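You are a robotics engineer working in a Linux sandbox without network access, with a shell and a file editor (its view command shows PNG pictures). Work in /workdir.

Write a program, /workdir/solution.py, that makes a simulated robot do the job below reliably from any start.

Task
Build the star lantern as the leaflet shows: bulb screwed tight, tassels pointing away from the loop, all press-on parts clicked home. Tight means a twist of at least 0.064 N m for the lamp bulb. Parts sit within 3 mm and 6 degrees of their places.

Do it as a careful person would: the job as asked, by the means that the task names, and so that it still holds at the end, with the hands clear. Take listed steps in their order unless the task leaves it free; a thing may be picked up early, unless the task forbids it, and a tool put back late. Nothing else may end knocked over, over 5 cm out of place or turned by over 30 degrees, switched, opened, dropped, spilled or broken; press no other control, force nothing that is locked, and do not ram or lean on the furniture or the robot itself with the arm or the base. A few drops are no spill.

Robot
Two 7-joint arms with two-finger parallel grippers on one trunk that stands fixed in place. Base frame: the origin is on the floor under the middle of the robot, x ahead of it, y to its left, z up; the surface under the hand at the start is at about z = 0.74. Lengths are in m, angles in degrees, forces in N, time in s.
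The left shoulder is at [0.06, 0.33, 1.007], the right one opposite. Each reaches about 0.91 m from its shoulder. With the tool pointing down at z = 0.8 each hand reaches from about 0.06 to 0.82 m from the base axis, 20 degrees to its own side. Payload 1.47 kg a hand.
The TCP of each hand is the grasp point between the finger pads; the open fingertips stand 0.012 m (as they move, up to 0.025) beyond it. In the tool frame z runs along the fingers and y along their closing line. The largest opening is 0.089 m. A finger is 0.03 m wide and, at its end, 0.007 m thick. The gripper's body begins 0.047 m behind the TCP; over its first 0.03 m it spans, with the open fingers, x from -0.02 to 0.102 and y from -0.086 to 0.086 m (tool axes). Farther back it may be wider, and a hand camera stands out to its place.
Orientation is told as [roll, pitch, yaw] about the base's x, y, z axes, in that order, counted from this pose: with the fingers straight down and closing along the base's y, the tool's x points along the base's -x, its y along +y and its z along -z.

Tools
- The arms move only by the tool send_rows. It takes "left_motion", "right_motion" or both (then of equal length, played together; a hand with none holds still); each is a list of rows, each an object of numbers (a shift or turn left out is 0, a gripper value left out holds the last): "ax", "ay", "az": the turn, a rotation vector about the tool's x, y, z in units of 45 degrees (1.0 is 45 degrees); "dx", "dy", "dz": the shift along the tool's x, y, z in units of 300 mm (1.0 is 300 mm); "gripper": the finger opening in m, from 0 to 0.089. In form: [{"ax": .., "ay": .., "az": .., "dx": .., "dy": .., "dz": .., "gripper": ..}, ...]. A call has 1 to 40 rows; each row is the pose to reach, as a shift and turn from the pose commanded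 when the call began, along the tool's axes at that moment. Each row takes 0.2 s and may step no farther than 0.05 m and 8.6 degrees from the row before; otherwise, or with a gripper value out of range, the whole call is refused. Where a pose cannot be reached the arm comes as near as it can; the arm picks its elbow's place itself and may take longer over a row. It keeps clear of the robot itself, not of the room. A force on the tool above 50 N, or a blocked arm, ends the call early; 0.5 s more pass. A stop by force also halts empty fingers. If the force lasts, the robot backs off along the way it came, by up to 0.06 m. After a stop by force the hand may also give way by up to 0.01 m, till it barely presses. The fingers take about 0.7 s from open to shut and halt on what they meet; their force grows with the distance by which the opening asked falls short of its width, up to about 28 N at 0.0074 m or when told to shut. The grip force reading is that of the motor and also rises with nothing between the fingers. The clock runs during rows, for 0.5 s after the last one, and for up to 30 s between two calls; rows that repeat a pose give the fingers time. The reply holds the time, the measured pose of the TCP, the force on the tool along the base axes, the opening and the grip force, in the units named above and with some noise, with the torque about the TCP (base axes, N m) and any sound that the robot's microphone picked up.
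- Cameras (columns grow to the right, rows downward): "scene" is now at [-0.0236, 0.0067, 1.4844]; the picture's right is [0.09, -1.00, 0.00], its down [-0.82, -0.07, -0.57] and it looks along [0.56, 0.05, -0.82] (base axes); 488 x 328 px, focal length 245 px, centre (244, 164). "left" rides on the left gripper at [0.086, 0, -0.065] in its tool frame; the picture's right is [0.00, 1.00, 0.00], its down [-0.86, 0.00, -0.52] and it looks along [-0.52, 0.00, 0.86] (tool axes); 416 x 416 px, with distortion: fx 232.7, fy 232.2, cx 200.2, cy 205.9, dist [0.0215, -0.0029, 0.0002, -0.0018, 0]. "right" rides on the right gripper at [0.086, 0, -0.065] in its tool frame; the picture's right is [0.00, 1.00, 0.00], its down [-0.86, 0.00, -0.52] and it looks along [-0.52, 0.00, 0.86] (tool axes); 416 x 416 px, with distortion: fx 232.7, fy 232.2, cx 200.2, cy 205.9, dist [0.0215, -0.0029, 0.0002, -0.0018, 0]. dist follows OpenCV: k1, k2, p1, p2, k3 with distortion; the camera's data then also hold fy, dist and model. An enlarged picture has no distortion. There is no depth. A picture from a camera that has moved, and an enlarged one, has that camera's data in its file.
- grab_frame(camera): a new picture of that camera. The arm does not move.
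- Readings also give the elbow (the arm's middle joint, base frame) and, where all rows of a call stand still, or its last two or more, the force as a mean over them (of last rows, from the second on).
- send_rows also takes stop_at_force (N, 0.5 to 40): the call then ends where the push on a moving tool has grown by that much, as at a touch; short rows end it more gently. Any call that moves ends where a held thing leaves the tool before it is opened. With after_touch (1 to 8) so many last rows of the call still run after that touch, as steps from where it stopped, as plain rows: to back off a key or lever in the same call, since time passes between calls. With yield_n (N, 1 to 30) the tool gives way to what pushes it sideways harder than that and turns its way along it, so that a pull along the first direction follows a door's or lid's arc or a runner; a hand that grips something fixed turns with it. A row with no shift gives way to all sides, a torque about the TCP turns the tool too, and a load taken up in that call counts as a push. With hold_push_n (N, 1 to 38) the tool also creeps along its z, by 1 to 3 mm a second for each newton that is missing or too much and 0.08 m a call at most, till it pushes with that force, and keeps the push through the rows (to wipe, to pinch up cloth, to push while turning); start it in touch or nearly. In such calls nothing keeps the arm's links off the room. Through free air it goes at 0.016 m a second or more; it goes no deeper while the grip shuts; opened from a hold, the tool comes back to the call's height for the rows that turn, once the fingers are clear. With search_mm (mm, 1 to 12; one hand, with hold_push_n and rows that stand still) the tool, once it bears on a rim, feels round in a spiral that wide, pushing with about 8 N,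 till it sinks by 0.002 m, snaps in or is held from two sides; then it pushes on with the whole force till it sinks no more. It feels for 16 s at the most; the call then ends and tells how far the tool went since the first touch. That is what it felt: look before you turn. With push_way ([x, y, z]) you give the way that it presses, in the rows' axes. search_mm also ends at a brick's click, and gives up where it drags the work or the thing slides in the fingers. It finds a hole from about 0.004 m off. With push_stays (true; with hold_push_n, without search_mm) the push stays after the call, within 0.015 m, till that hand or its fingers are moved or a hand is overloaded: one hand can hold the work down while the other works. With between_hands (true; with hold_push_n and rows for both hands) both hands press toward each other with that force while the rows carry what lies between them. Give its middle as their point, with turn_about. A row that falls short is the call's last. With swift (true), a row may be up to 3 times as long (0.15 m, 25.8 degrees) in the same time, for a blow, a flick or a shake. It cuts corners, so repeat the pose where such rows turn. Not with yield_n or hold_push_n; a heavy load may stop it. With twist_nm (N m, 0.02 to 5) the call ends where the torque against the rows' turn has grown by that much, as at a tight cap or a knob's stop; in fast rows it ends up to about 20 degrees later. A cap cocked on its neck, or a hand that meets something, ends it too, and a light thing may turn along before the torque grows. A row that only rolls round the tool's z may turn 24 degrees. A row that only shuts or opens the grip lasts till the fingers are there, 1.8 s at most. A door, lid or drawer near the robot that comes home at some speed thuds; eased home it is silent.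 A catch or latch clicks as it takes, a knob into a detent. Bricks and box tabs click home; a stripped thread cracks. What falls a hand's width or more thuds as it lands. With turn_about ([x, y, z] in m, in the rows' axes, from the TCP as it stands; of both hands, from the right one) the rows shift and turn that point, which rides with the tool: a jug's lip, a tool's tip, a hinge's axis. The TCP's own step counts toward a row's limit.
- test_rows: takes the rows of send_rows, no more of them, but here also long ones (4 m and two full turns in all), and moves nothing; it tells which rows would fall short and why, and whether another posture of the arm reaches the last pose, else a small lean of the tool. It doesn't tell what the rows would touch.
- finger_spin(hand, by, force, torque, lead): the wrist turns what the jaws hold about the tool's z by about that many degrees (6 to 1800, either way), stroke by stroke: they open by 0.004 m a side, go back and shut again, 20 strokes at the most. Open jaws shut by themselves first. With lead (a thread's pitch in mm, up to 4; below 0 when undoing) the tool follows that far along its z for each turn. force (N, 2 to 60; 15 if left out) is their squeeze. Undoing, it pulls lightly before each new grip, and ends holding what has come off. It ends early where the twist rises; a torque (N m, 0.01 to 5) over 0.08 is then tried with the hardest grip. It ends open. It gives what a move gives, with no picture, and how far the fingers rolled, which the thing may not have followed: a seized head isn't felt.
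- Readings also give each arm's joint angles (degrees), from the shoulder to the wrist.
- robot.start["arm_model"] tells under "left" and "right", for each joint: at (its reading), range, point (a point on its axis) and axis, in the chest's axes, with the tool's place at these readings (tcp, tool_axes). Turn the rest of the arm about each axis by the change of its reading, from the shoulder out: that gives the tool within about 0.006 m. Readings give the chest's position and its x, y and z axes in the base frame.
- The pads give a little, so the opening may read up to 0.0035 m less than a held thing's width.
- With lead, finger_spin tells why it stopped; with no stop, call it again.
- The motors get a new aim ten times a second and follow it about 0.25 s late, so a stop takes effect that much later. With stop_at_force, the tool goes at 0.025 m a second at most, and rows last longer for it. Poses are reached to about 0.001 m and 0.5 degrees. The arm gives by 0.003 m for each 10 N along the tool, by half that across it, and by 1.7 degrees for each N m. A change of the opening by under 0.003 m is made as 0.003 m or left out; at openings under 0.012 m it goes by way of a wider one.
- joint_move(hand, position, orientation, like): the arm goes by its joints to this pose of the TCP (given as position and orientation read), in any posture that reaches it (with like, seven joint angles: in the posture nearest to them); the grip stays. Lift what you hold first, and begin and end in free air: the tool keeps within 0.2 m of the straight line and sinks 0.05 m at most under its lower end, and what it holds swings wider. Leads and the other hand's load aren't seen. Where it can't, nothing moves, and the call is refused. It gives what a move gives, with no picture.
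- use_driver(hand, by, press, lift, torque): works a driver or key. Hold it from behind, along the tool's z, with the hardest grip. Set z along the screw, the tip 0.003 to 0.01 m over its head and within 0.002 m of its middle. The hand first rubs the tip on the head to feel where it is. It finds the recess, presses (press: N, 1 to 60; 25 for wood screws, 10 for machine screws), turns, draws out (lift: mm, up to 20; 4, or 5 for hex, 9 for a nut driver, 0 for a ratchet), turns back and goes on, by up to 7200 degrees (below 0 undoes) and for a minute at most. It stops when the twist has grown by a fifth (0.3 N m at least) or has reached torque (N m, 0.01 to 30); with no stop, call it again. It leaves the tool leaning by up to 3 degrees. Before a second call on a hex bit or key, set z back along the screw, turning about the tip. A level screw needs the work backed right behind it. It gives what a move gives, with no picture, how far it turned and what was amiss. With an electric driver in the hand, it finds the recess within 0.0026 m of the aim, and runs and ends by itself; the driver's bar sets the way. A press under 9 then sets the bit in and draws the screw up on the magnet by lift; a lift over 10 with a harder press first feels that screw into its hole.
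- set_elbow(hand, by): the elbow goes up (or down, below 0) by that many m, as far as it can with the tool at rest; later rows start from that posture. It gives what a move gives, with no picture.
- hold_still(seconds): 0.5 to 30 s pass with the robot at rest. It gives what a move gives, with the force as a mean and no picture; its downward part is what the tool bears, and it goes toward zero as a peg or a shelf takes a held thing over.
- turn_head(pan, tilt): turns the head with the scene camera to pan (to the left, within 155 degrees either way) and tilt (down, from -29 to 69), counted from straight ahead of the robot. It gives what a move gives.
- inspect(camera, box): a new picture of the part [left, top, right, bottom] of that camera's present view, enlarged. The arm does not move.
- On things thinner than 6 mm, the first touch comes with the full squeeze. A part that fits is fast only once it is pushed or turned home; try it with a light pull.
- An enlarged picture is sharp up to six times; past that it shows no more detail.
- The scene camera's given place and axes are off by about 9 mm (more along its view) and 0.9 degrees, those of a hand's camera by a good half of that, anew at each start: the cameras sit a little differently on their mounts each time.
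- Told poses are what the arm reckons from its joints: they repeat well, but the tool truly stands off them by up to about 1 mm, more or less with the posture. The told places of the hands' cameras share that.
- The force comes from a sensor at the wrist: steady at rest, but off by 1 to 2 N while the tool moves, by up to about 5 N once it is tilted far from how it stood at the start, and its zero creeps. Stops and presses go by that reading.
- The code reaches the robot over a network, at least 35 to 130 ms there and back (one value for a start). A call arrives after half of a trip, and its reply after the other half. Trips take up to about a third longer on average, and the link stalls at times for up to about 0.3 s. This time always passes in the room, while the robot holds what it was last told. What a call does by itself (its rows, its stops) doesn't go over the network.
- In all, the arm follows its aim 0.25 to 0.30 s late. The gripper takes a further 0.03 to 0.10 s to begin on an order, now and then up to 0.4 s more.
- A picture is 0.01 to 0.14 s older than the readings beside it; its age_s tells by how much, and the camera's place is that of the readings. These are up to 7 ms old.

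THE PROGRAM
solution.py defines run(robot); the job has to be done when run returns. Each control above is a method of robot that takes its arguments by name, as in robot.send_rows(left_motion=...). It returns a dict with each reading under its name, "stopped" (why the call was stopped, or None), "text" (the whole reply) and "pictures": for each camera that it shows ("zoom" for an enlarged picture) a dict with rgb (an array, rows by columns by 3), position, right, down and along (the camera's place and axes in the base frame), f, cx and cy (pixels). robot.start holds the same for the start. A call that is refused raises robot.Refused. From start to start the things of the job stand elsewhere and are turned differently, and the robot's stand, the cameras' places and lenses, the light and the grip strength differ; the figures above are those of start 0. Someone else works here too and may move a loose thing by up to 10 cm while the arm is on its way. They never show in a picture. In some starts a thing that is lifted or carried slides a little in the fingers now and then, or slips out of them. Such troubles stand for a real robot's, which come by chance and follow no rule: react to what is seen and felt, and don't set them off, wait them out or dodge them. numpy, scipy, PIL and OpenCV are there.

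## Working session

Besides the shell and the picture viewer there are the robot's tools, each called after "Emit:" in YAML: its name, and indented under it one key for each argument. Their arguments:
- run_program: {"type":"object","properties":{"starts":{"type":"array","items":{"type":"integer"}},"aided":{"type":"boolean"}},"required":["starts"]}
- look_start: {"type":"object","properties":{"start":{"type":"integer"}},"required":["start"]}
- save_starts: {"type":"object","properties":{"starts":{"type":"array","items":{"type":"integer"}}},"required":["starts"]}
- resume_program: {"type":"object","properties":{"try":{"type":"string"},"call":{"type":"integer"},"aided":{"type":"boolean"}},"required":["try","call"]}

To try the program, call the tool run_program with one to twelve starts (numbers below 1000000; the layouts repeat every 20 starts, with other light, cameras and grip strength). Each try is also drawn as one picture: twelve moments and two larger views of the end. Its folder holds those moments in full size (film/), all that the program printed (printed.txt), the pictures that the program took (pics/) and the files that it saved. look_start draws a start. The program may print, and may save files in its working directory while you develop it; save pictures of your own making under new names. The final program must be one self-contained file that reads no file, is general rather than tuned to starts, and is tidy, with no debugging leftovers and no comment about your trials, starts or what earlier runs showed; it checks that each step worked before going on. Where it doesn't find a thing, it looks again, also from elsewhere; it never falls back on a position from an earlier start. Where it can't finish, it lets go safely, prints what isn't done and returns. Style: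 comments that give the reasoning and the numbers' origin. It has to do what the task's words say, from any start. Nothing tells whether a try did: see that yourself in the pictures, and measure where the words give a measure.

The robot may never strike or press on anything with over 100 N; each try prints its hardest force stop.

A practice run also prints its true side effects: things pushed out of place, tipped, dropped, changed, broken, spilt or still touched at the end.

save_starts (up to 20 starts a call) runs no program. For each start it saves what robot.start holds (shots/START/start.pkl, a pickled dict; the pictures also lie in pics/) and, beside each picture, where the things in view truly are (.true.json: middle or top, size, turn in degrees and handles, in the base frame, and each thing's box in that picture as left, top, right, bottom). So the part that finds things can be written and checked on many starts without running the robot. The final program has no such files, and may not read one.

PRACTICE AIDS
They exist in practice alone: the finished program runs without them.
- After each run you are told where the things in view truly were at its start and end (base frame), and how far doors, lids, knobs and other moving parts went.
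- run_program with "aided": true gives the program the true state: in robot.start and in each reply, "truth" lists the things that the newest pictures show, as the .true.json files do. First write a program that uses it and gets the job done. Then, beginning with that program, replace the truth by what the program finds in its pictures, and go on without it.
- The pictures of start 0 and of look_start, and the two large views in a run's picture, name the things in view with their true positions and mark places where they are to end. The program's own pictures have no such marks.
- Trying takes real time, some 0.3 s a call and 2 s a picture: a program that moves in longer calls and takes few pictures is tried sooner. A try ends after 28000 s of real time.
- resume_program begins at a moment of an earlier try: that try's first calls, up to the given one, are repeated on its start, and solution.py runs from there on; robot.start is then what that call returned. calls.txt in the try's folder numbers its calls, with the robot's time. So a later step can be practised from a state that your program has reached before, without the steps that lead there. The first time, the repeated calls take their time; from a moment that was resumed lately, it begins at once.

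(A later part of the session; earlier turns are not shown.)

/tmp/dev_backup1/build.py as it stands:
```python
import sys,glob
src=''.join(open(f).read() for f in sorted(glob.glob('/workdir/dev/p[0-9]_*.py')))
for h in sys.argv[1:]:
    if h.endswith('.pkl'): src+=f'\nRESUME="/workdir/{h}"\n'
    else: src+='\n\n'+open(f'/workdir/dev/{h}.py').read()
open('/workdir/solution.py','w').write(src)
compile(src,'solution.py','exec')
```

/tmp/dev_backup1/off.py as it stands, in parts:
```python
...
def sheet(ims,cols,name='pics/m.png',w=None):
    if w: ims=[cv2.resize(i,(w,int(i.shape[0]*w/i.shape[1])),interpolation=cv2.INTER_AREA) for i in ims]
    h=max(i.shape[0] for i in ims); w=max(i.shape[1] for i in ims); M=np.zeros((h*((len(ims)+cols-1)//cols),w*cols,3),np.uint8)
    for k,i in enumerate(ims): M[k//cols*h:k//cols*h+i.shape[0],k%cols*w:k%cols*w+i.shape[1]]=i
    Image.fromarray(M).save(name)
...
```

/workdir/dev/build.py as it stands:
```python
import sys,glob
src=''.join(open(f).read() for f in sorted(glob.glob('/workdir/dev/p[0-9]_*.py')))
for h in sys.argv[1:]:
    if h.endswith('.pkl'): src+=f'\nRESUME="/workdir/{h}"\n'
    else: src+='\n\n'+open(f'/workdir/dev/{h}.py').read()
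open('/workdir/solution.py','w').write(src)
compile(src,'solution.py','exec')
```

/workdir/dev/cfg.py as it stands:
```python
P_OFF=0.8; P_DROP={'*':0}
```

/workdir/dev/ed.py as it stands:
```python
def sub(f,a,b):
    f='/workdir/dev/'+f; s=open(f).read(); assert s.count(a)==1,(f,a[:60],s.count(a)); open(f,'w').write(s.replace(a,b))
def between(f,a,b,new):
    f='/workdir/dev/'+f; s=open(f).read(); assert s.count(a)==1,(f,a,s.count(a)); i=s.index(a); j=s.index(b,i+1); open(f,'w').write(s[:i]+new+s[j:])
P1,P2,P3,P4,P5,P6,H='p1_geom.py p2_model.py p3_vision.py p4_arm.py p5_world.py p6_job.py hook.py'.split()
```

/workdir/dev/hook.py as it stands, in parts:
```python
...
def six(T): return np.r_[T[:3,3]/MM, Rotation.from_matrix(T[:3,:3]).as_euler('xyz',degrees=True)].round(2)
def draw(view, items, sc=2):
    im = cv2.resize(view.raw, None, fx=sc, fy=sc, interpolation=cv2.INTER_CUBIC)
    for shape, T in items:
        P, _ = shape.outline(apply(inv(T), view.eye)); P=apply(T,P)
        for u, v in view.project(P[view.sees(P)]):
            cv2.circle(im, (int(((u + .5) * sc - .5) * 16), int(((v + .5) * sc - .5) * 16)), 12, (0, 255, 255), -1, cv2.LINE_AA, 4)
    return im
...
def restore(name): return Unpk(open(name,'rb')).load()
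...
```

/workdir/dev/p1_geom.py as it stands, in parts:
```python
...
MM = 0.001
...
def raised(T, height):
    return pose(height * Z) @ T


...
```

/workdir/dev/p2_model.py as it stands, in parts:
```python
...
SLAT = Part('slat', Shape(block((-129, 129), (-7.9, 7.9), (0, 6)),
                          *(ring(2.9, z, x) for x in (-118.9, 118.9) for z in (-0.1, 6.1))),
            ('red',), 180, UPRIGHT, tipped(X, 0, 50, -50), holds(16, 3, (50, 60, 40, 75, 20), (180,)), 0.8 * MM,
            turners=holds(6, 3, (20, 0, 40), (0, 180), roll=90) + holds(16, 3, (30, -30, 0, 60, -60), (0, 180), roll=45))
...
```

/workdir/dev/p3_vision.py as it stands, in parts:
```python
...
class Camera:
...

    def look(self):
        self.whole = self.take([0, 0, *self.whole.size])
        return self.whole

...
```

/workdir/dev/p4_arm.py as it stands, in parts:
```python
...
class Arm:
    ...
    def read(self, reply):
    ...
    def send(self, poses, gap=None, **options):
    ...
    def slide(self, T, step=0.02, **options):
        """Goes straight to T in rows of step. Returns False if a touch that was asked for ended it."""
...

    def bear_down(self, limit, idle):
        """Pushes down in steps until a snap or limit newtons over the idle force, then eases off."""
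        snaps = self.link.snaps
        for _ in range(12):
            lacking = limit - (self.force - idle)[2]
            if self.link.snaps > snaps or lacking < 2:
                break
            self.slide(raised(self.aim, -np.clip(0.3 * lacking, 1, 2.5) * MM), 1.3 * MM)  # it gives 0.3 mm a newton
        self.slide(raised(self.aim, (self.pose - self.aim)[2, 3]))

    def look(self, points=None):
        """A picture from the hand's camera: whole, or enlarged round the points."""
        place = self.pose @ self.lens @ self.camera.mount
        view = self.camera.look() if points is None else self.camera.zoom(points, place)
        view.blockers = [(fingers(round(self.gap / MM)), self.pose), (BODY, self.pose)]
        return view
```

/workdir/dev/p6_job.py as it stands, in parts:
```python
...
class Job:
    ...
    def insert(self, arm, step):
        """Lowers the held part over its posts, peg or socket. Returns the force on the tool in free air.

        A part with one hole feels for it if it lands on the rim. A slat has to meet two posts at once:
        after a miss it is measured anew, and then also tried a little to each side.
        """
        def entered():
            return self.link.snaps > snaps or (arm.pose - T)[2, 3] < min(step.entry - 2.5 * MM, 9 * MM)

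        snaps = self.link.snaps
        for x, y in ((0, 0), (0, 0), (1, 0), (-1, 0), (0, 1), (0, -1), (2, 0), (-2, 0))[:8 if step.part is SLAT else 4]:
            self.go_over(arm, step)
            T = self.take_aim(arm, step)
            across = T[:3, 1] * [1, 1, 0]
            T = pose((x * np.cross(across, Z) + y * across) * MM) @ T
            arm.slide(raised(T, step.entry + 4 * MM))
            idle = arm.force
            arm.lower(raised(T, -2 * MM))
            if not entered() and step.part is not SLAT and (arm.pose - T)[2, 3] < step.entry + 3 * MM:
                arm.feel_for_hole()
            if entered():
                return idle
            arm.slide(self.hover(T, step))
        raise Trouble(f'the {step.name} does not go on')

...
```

View /workdir/runs/034_start7/film.png

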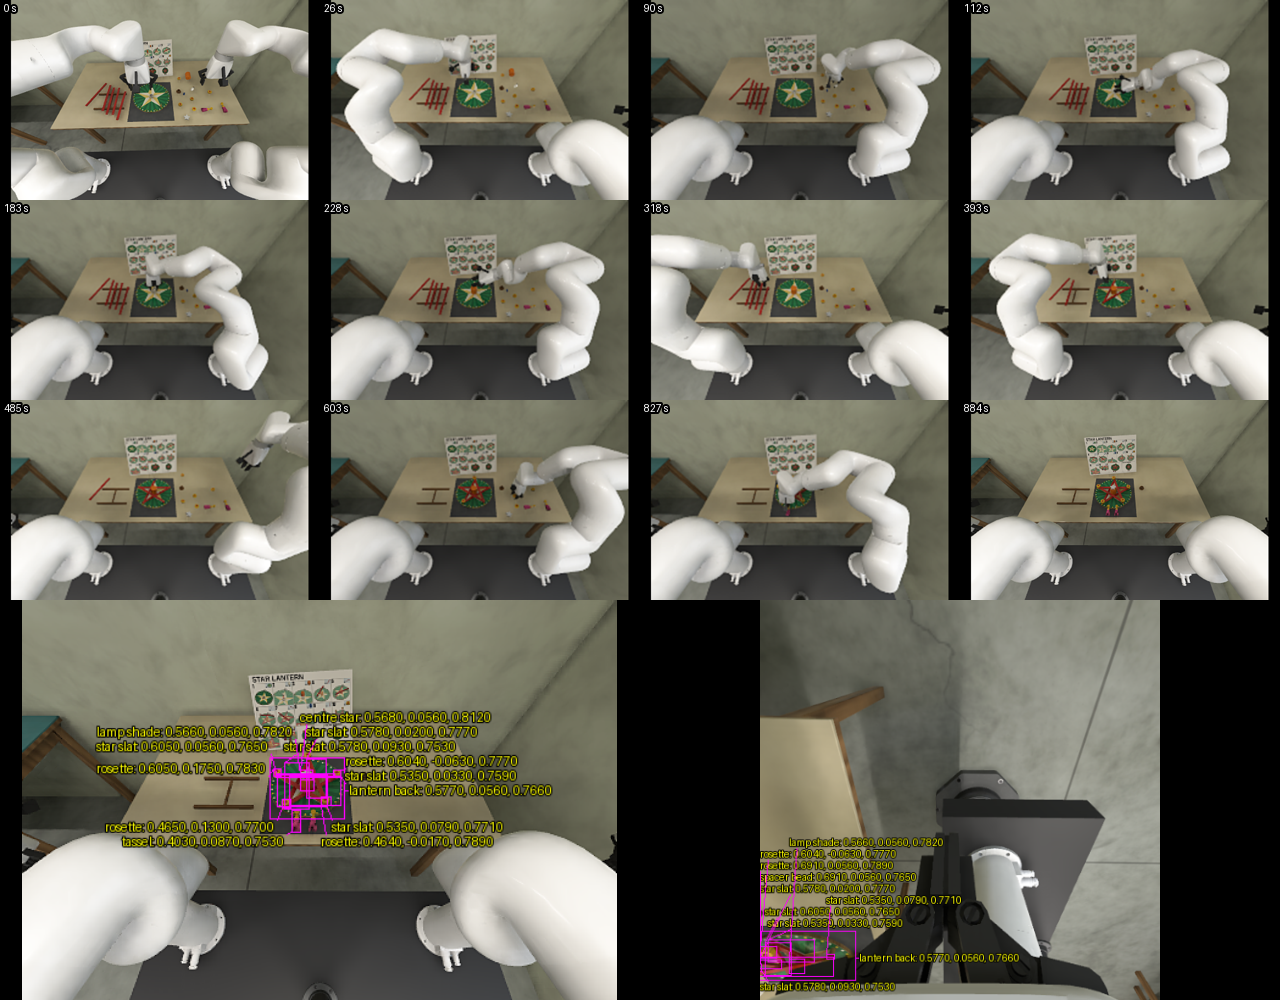

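```bash
cd /workdir && cat > /tmp/e.py <<'EOF'
exec(open('/workdir/dev/ed.py').read())
between(P4,"    def bear_down(self, limit, idle):","    def look(",'''    def bear_down(self, limit, idle):
        """Pushes down in steps until a snap or limit newtons over the idle force, then eases off.

        The arm gives by 0.3 to 0.8 mm a newton. No part has more than 10 mm to go.
        """
        snaps, start = self.link.snaps, self.pose
        for _ in range(20):
            lacking = limit - (self.force - idle)[2]
            if self.link.snaps > snaps or lacking < 2 or (start - self.pose)[2, 3] > 10 * MM:
                break
            step = np.clip(0.3 * lacking, 1, 2.5) * MM
            self.send([raised(self.aim, -step / 2), raised(self.aim, -step)])
            if self.stopped:
                self.aim = self.pose
                break
        self.slide(raised(self.aim, (self.pose - self.aim)[2, 3]))

''')
between(P6,"        A part with one hole feels for it","        def entered():",'''        After a miss it is measured anew. If it lands on the rim again, a part with one hole feels for
        it, which may drag the lantern a little. A slat, which has two, is tried a little to each side.
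        """
''')
sub(P6,"        for x, y in ((0, 0), (0, 0), (1, 0), (-1, 0), (0, 1), (0, -1), (2, 0), (-2, 0))[:8 if step.part is SLAT else 4]:\n",
"        offsets = ((0, 0), (0, 0), (1, 0), (-1, 0), (0, 1), (0, -1), (2, 0), (-2, 0))\n        for misses, (x, y) in enumerate(offsets if step.part is SLAT else offsets[:5]):\n")
sub(P6,"if not entered() and step.part is not SLAT and (arm.pose","if misses and not entered() and step.part is not SLAT and (arm.pose")
EOF
python /tmp/e.py && echo "P_OFF=0; P_DROP={'*':0.45}" > dev/cfg.py && python dev/build.py hook inj cfg && for d in runs/03[234]_*; do grep -h -B1 "left the tool\|held thing" $d/calls.log | awk -v d=$d '{print d,$1,$3,$5,$6,$7,$8}' | cut -c6-80 | paste - - ; done 2>/dev/null | head -30
```

```text
032_start0 153 send_rows [537. 415.4 779.7] [-0.1,	032_start0 154 send_rows [536.7 415.6 849.9] [-0.2,
032_start0 --     	032_start0 418 send_rows [ 360.8 -431.9 843.7]
032_start0 419 joint_move [ 436.8 -314.2 857.3]	
033_start5 134 send_rows [ 390.6 -311.7 772.6]	033_start5 135 send_rows [ 389.9 -311.4 842.7]
033_start5 --     	033_start5 182 send_rows [478.9 -0.1 830. ]
033_start5 183 send_rows [475.6 -0.8 830.8] [0.1,	
034_start1 107 send_rows [522.3 -49.2 829.2] [0.3,	034_start1 108 send_rows [519.9 -49.4 829.9] [0.0,
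034_start1 --     	034_start1 376 send_rows [ 304.8 -332.6 774.8]
034_start1 377 send_rows [ 303.8 -332.3 841.6]	
034_start6 111 send_rows [518.5 50.5 829.4] [-0.2,	034_start6 112 send_rows [515.1 50.1 830.2] [0.2,
034_start7 114 send_rows [569.2 53.9 829.7] [-0.1,	034_start7 115 send_rows [567.8 52.1 834.2] [0.0,
034_start7 --     	034_start7 134 send_rows [540.5 269.7 780.1] [-0.1,
034_start7 135 send_rows [541. 269.8 849. ]	034_start7 --     
034_start7 205 send_rows [616.6 402.4 779.8] [-0.1,	034_start7 206 send_rows [617.5 402.4 850.1] [-0.1,
034_start7 --     	034_start7 332 send_rows [ 533. -267.2 837.
034_start7 333 joint_move [ 599. -103.7 857.4]	
```

Emit:
run_program:
  starts: [9,3,2,4]
  aided: true

```text
start 9: the program ran to its end; ended at 685 s after 333 calls; force stops 0; side effects: none; picture: runs/035_start9/film.png
truly, at the start (base frame, m): lantern back middle [0.629, -0.05, 0.766], turned -90.0 degrees; star slat middle [0.626, 0.154, 0.757], turned -3.0 degrees; star slat middle [0.574, 0.203, 0.757], turned 0.0 degrees; star slat middle [0.587, 0.265, 0.757], turned 0.0 degrees; star slat middle [0.591, 0.302, 0.757], turned 0.0 degrees; star slat middle [0.591, 0.397, 0.748], turned -5.0 degrees; spacer bead middle [0.572, -0.266, 0.749], turned -84.0 degrees; rosette middle [0.729, -0.548, 0.748], turned -11.0 degrees; rosette middle [0.628, -0.576, 0.748], turned -85.0 degrees; rosette middle [0.514, -0.263, 0.748], turned 48.0 degrees; rosette middle [0.594, -0.366, 0.748], turned 138.0 degrees; rosette middle [0.789, -0.257, 0.748], turned 57.0 degrees; lamp bulb middle [0.442, -0.102, 0.754], turned 49.0 degrees; lamp shade middle [0.451, -0.358, 0.764], turned 31.0 degrees; centre star middle [0.788, -0.342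, 0.747], turned -172.0 degrees; tassel middle [0.418, -0.212, 0.751], turned 132.0 degrees
truly, at the end (base frame, m): lantern back middle [0.629, -0.052, 0.766], turned -90.0 degrees; star slat middle [0.63, -0.015, 0.753], turned -18.0 degrees; star slat middle [0.587, -0.074, 0.759], turned 126.0 degrees; star slat middle [0.657, -0.052, 0.765], turned 90.0 degrees; star slat middle [0.587, -0.029, 0.771], turned 54.0 degrees; star slat middle [0.591, 0.397, 0.748], turned -5.0 degrees; spacer bead middle [0.743, -0.051, 0.765], turned -143.0 degrees; rosette middle [0.729, -0.548, 0.748], turned -11.0 degrees; rosette middle [0.628, -0.576, 0.748], turned -85.0 degrees; rosette middle [0.514, -0.263, 0.748], turned 48.0 degrees; rosette middle [0.594, -0.366, 0.748], turned 138.0 degrees; rosette middle [0.789, -0.257, 0.748], turned 57.0 degrees; lamp bulb middle [0.618, -0.052, 0.774], turned -143.0 degrees; lamp shade middle [0.618, -0.052, 0.782], turned -89.0 degrees; centre star middle [0.788, -0.342, 0.747], turned -172.0 degrees; tassel middle [0.418, -0.212, 0.751], turned 131.0 degrees
bulb: the bulb slipped out of the fingers
slat 1: the slat slipped out of the fingers
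slat 5: no way to take a slat
slat 5: no way to take a slat
slat 5: no way to take a slat
slat 5: no way to take a slat
slat 5: no way to take a slat
slat 5: no way to take a slat
slat 5: no way to take a slat
slat 5: no way to take a slat
slat 5: no way to take a slat
slat 5: no way to take a slat
Not done: slat 5, rosette 1, rosette 2, rosette 3, rosette 4, rosette 5, star, tassel 1, tassel 2

start 3: the program ran to its end; ended at 853 s after 385 calls; force stops 0; side effects: none; picture: runs/035_start3/film.png
truly, at the start (base frame, m): lantern back middle [0.479, -0.043, 0.766], turned -167.0 degrees; star slat middle [0.429, 0.177, 0.757], turned 0.0 degrees; star slat middle [0.436, 0.218, 0.757], turned 0.0 degrees; star slat middle [0.437, 0.265, 0.757], turned 0.0 degrees; star slat middle [0.391, 0.301, 0.757], turned 0.0 degrees; star slat middle [0.396, 0.375, 0.755], turned -15.0 degrees; spacer bead middle [0.286, -0.282, 0.749], turned 66.0 degrees; rosette middle [0.29, -0.446, 0.748], turned -170.0 degrees; rosette middle [0.454, -0.314, 0.748], turned -126.0 degrees; rosette middle [0.563, -0.518, 0.748], turned 90.0 degrees; rosette middle [0.506, -0.481, 0.748], turned 169.0 degrees; rosette middle [0.257, -0.127, 0.75], turned -99.0 degrees; lamp bulb middle [0.278, -0.346, 0.752], turned 154.0 degrees; lamp shade middle [0.408, -0.449, 0.764], turned -140.0 degrees; centre star middle [0.352, -0.539, 0.747], turned -62.0 degrees; tassel middle [0.646, -0.37, 0.749], turned 28.0 degrees
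truly, at the end (base frame, m): lantern back middle [0.476, -0.044, 0.766], turned -178.0 degrees; star slat middle [0.513, -0.044, 0.753], turned -106.0 degrees; star slat middle [0.452, -0.002, 0.759], turned 38.0 degrees; star slat middle [0.477, -0.072, 0.765], turned -178.0 degrees; star slat middle [0.497, -0.001, 0.771], turned -34.0 degrees; star slat middle [0.396, 0.375, 0.756], turned -14.0 degrees; rosette middle [0.29, -0.446, 0.748], turned -170.0 degrees; rosette middle [0.454, -0.314, 0.748], turned -126.0 degrees; rosette middle [0.563, -0.518, 0.748], turned 90.0 degrees; rosette middle [0.506, -0.481, 0.748], turned 169.0 degrees; rosette middle [0.257, -0.127, 0.75], turned -99.0 degrees; lamp shade middle [0.476, -0.033, 0.782], turned 123.0 degrees; centre star middle [0.352, -0.539, 0.747], turned -62.0 degrees; tassel middle [0.646, -0.37, 0.749], turned 28.0 degrees; tassel middle [0.581, -0.289, 0.749], turned -175.0 degrees
bulb: the bulb slipped out of the fingers
slat 4: the slat slipped out of the fingers
slat 5: the fingers missed the slat
slat 5: no way to take a slat
slat 5: no way to take a slat
slat 5: no way to take a slat
slat 5: no way to take a slat
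slat 5: no way to take a slat
slat 5: no way to take a slat
slat 5: no way to take a slat
slat 5: no way to take a slat
slat 5: no way to take a slat
Not done: slat 5, rosette 1, rosette 2, rosette 3, rosette 4, rosette 5, star, tassel 1, tassel 2

start 2: the program ran to its end; ended at 1318 s after 596 calls; force stops 0; side effects: none; picture: runs/035_start2/film.png
truly, at the start (base frame, m): lantern back middle [0.479, 0.05, 0.766], turned -90.0 degrees; star slat middle [0.46, 0.244, 0.743], turned 1.0 degrees; star slat middle [0.426, 0.317, 0.757], turned 3.0 degrees; star slat middle [0.437, 0.365, 0.757], turned 0.0 degrees; star slat middle [0.428, 0.419, 0.757], turned -1.0 degrees; star slat middle [0.426, 0.468, 0.757], turned 0.0 degrees; spacer bead middle [0.623, -0.167, 0.749], turned -133.0 degrees; rosette middle [0.568, -0.155, 0.748], turned 20.0 degrees; rosette middle [0.272, 0.055, 0.75], turned 168.0 degrees; rosette middle [0.449, -0.21, 0.748], turned 155.0 degrees; rosette middle [0.554, -0.225, 0.748], turned -18.0 degrees; rosette middle [0.411, -0.29, 0.748], turned 27.0 degrees; lamp bulb middle [0.392, -0.181, 0.752], turned -89.0 degrees; lamp shade middle [0.288, -0.409, 0.764], turned -75.0 degrees; centre star middle [0.333, -0.311, 0.747], turned 72.0 degrees; tassel middle [0.292, -0.172, 0.749], turned 126.0 degrees
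truly, at the end (base frame, m): lantern back middle [0.48, 0.05, 0.766], turned -90.0 degrees; star slat middle [0.481, 0.087, 0.753], turned -18.0 degrees; star slat middle [0.438, 0.028, 0.759], turned -55.0 degrees; star slat middle [0.507, 0.05, 0.765], turned -90.0 degrees; star slat middle [0.438, 0.073, 0.771], turned -126.0 degrees; star slat middle [0.48, 0.014, 0.777], turned -162.0 degrees; spacer bead middle [0.594, 0.05, 0.765], turned -57.0 degrees; rosette middle [0.368, 0.125, 0.77], turned 29.0 degrees; rosette middle [0.594, 0.05, 0.789], turned 61.0 degrees; rosette middle [0.506, -0.069, 0.777], turned 149.0 degrees; rosette middle [0.508, 0.169, 0.783], turned -90.0 degrees; rosette middle [0.367, -0.022, 0.789], turned 30.0 degrees; lamp shade middle [0.469, 0.051, 0.782], turned 149.0 degrees; centre star middle [0.459, -0.038, 0.763], turned 161.0 degrees; tassel middle [0.292, -0.172, 0.749], turned 126.0 degrees; tassel middle [0.412, -0.429, 0.749], turned -155.0 degrees
bulb: the bulb slipped out of the fingers
slat 2: the slat slipped out of the fingers
slat 3: the slat slipped out of the fingers
slat 5: the slat slipped out of the fingers
rosette 2: the rosette slipped out of the fingers
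star: the star slipped out of the fingers
star: no way to take a star
star: no way to take a star
star: no way to take a star
star: no way to take a star
star: no way to take a star
star: no way to take a star
star: no way to take a star
star: no way to take a star
star: no way to take a star
Not done: star, tassel 1, tassel 2

start 4: the program ran to its end; ended at 686 s after 278 calls; force stops 0; side effects: none; picture: runs/035_start4/film.png
truly, at the start (base frame, m): lantern back middle [0.482, -0.099, 0.766], turned -90.0 degrees; star slat middle [0.395, 0.105, 0.757], turned 6.0 degrees; star slat middle [0.498, 0.162, 0.757], turned 3.0 degrees; star slat middle [0.437, 0.215, 0.757], turned 0.0 degrees; star slat middle [0.429, 0.259, 0.757], turned 0.0 degrees; star slat middle [0.397, 0.319, 0.757], turned 1.0 degrees; spacer bead middle [0.278, -0.19, 0.751], turned 127.0 degrees; rosette middle [0.507, -0.46, 0.748], turned -142.0 degrees; rosette middle [0.529, -0.534, 0.748], turned 98.0 degrees; rosette middle [0.385, -0.495, 0.748], turned 17.0 degrees; rosette middle [0.624, -0.389, 0.748], turned 49.0 degrees; rosette middle [0.484, -0.365, 0.748], turned 55.0 degrees; lamp bulb middle [0.273, -0.396, 0.752], turned 178.0 degrees; lamp shade middle [0.635, -0.516, 0.764], turned -83.0 degrees; centre star middle [0.277, -0.619, 0.747], turned 109.0 degrees; tassel middle [0.434, -0.582, 0.749], turned 164.0 degrees
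truly, at the end (base frame, m): lantern back middle [0.481, -0.099, 0.766], turned -91.0 degrees; star slat middle [0.476, -0.039, 0.758], turned -14.0 degrees; star slat middle [0.498, 0.162, 0.757], turned 3.0 degrees; star slat middle [0.437, 0.215, 0.757], turned 0.0 degrees; star slat middle [0.429, 0.259, 0.757], turned 0.0 degrees; star slat middle [0.397, 0.319, 0.757], turned 1.0 degrees; spacer bead middle [0.278, -0.19, 0.751], turned 127.0 degrees; rosette middle [0.507, -0.46, 0.748], turned -142.0 degrees; rosette middle [0.529, -0.534, 0.748], turned 98.0 degrees; rosette middle [0.385, -0.495, 0.748], turned 17.0 degrees; rosette middle [0.626, -0.389, 0.748], turned 46.0 degrees; rosette middle [0.484, -0.365, 0.748], turned 55.0 degrees; lamp shade middle [0.47, -0.099, 0.782], turned -142.0 degrees; centre star middle [0.277, -0.619, 0.747], turned 109.0 degrees; tassel middle [0.434, -0.582, 0.749], turned 164.0 degrees; tassel middle [0.367, -0.386, 0.749], turned 152.0 degrees
shade: the shade slipped out of the fingers
slat 1: the slat slipped out of the fingers
slat 1: no way to take a slat
slat 1: no way to take a slat
slat 1: no way to take a slat
slat 1: no way to take a slat
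slat 1: no way to take a slat
slat 1: no way to take a slat
slat 1: no way to take a slat
slat 1: no way to take a slat
slat 1: no way to take a slat
Not done: slat 1, slat 2, slat 3, slat 4, bead, slat 5, rosette 1, rosette 2, rosette 3, rosette 4, rosette 5, star, tassel 1, tassel 2
```

```bash
cd /workdir && python dev/sum.py 035_start9 035_start3 035_start2 035_start4 | grep -E '##|!!|lost|LANT|hunt' | awk '/##/{n=0} /no way to take/{n++; if(n>2) next} {print}' | cut -c1-330; cat > dev/t5.py <<'EOF'
exec(open('/workdir/dev/off.py').read())
import sys
ims=[]
for f in sys.argv[1:]:
    if not f.endswith('.pkl'): f=sorted(glob.glob(f'/workdir/runs/{f}/h*.pkl'))[-1]
    t,part,views,spot,reach,seat,r=restore(f)
    print(f,six(r[0].pose),r[1])
    ims+=[draw(v,[(part.shape,r[0].pose)],1) for v in (views*3)[:3]]
sheet(ims,3)
EOF
python dev/t5.py 035_start9 035_start2 035_start4
```

```text
## 035_start9
 !!out of the left arm's reach visit G16
39 bulb: L(ln64,t26) INJECT drop [473. -87. 821.] !!the bulb slipped out of the fingers read
55 bulb: hunt(480 -198 754 -25 89 68 0.76) hunt(480 -197 754 87 88 179 0.71) R(ln56,t36) h.92 v6.7 ok.82/.96z5.8 ok.87/.87z-0.5
143 slat 1: L(ln16,t16) INJECT drop [680. -32. 866.] !!the slat slipped out of the fingers read
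158 slat 1: hunt(607 5 750 0 -0 -3 0.92) L(ln-8,t8) h.87 ok.73/.64
265 slat 5: !!no way to take a slat best_plan
265 slat 5: hunt(591 401 748 92 -0 -5 0.84) !!no way to take a slat best_plan
## 035_start3
45 bulb: R(ln64,t30) INJECT drop [469. -87. 870.] !!the bulb slipped out of the fingers read
58 bulb: hunt(507 -58 758 -28 81 -76 0.78) hunt(505 -59 762 -88 86 -133 0.75) R(ln64,t26) h.89 v6.9 ok.79/.85z6.1 LANT0.91/10 ok.82/.81z-0.5
200 slat 4: L(ln-8,t9) INJECT drop [514. 202. 867.] !!the slat slipped out of the fingers read
213 slat 4: hunt(467 217 753 1 -0 175 0.84) L(ln0,t1) v-0.2 h.83 ok.64/.66
268 slat 5: LTURN(ln-7,t15) !!the fingers missed the slat take
279 slat 5: hunt(396 378 756 90 -3 -14 0.80) hunt(396 378 755 89 -3 -14 0.68) !!no way to take a slat best_plan
293 slat 5: hunt(396 378 755 91 -3 -14 0.84) !!no way to take a slat best_plan
## 035_start2
44 bulb: R(ln64,t30) INJECT drop [410.  21. 859.] !!the bulb slipped out of the fingers read
59 bulb: hunt(404 37 763 -176 88 -65 0.78) hunt(404 36 762 -88 89 22 0.62) L(ln64,t29) h.85 v7.7 ok.77/.81z3.9 ok.85/.84z-0.3
176 slat 2: L(ln-16,t17) INJECT drop [465. -12. 864.] !!the slat slipped out of the fingers read
191 slat 2: hunt(438 26 774 1 2 126 0.83) L(ln0,t2) h.85 v1.4 ok.67/.78
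215 slat 3: L(ln-8,t8) L(ln-16,t17) INJECT drop [506.  13. 864.] !!the slat slipped out of the fingers read
230 slat 3: hunt(536 52 755 2 2 -87 0.78) hunt(535 52 755 0 2 -87 0.80) L(ln0,t2) h.81 v2.0 ok.64/.70
307 slat 5: L(ln-8,t8) INJECT drop [439.   0. 864.] !!the slat slipped out of the fingers read
324 slat 5: hunt(481 14 774 -0 0 18 IN 0.75) hunt(481 14 774 1 0 18 IN 0.79)
366 rosette 2: R(ln8,t8) INJECT drop [ 546. -100.  844.] !!the rosette slipped out of the fingers read
382 rosette 2: hunt(548 -99 743 -0 -0 70 0.92) R(ln-16,t16) h.74 v3.4 *snap b16 ok.94/.94z0.2
493 star: R(ln-16,t15) INJECT drop [476. -47. 866.] !!the star slipped out of the fingers read
506 star: hunt(462 -35 762 -25 -63 41 0.53) hunt(463 -34 759 -0 -29 39 0.77) !!no way to take a star best_plan
521 star: hunt(463 -34 759 28 -9 -35 0.81) !!no way to take a star best_plan
## 035_start4
73 shade: R(ln64,t30) INJECT drop [ 611. -396.  821.] !!the shade slipped out of the fingers read
86 shade: hunt(414 -471 764 113 -85 179 0.58) hunt(395 -421 763 90 0 21 0.61) R(ln64,t30) h.90 v3.1 b16 ok.87/.85z-0.3 v5.5 *snap b42
136 slat 1: L(ln0,t0) INJECT drop [524. -44. 863.] !!the slat slipped out of the fingers read
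150 slat 1: hunt(477 -38 758 89 0 -14 0.77) hunt(476 -43 759 -90 0 -14 0.69) !!no way to take a slat best_plan
165 slat 1: hunt(477 -38 758 87 -0 -14 0.75) hunt(476 -43 758 90 -0 166 0.71) !!no way to take a slat best_plan
/workdir/runs/035_start9/h331.pkl [591.49 400.45 747.97  91.97  -0.07  -4.57] 0.8223621549444977
/workdir/runs/035_start2/h593.pkl [463.15 -34.02 758.46  27.79  -8.84 -34.98] 0.9113372121088554
/workdir/runs/035_start4/h275.pkl [477.17 -37.42 758.34  89.65  -0.02 -13.89] 0.6741204663725852
```

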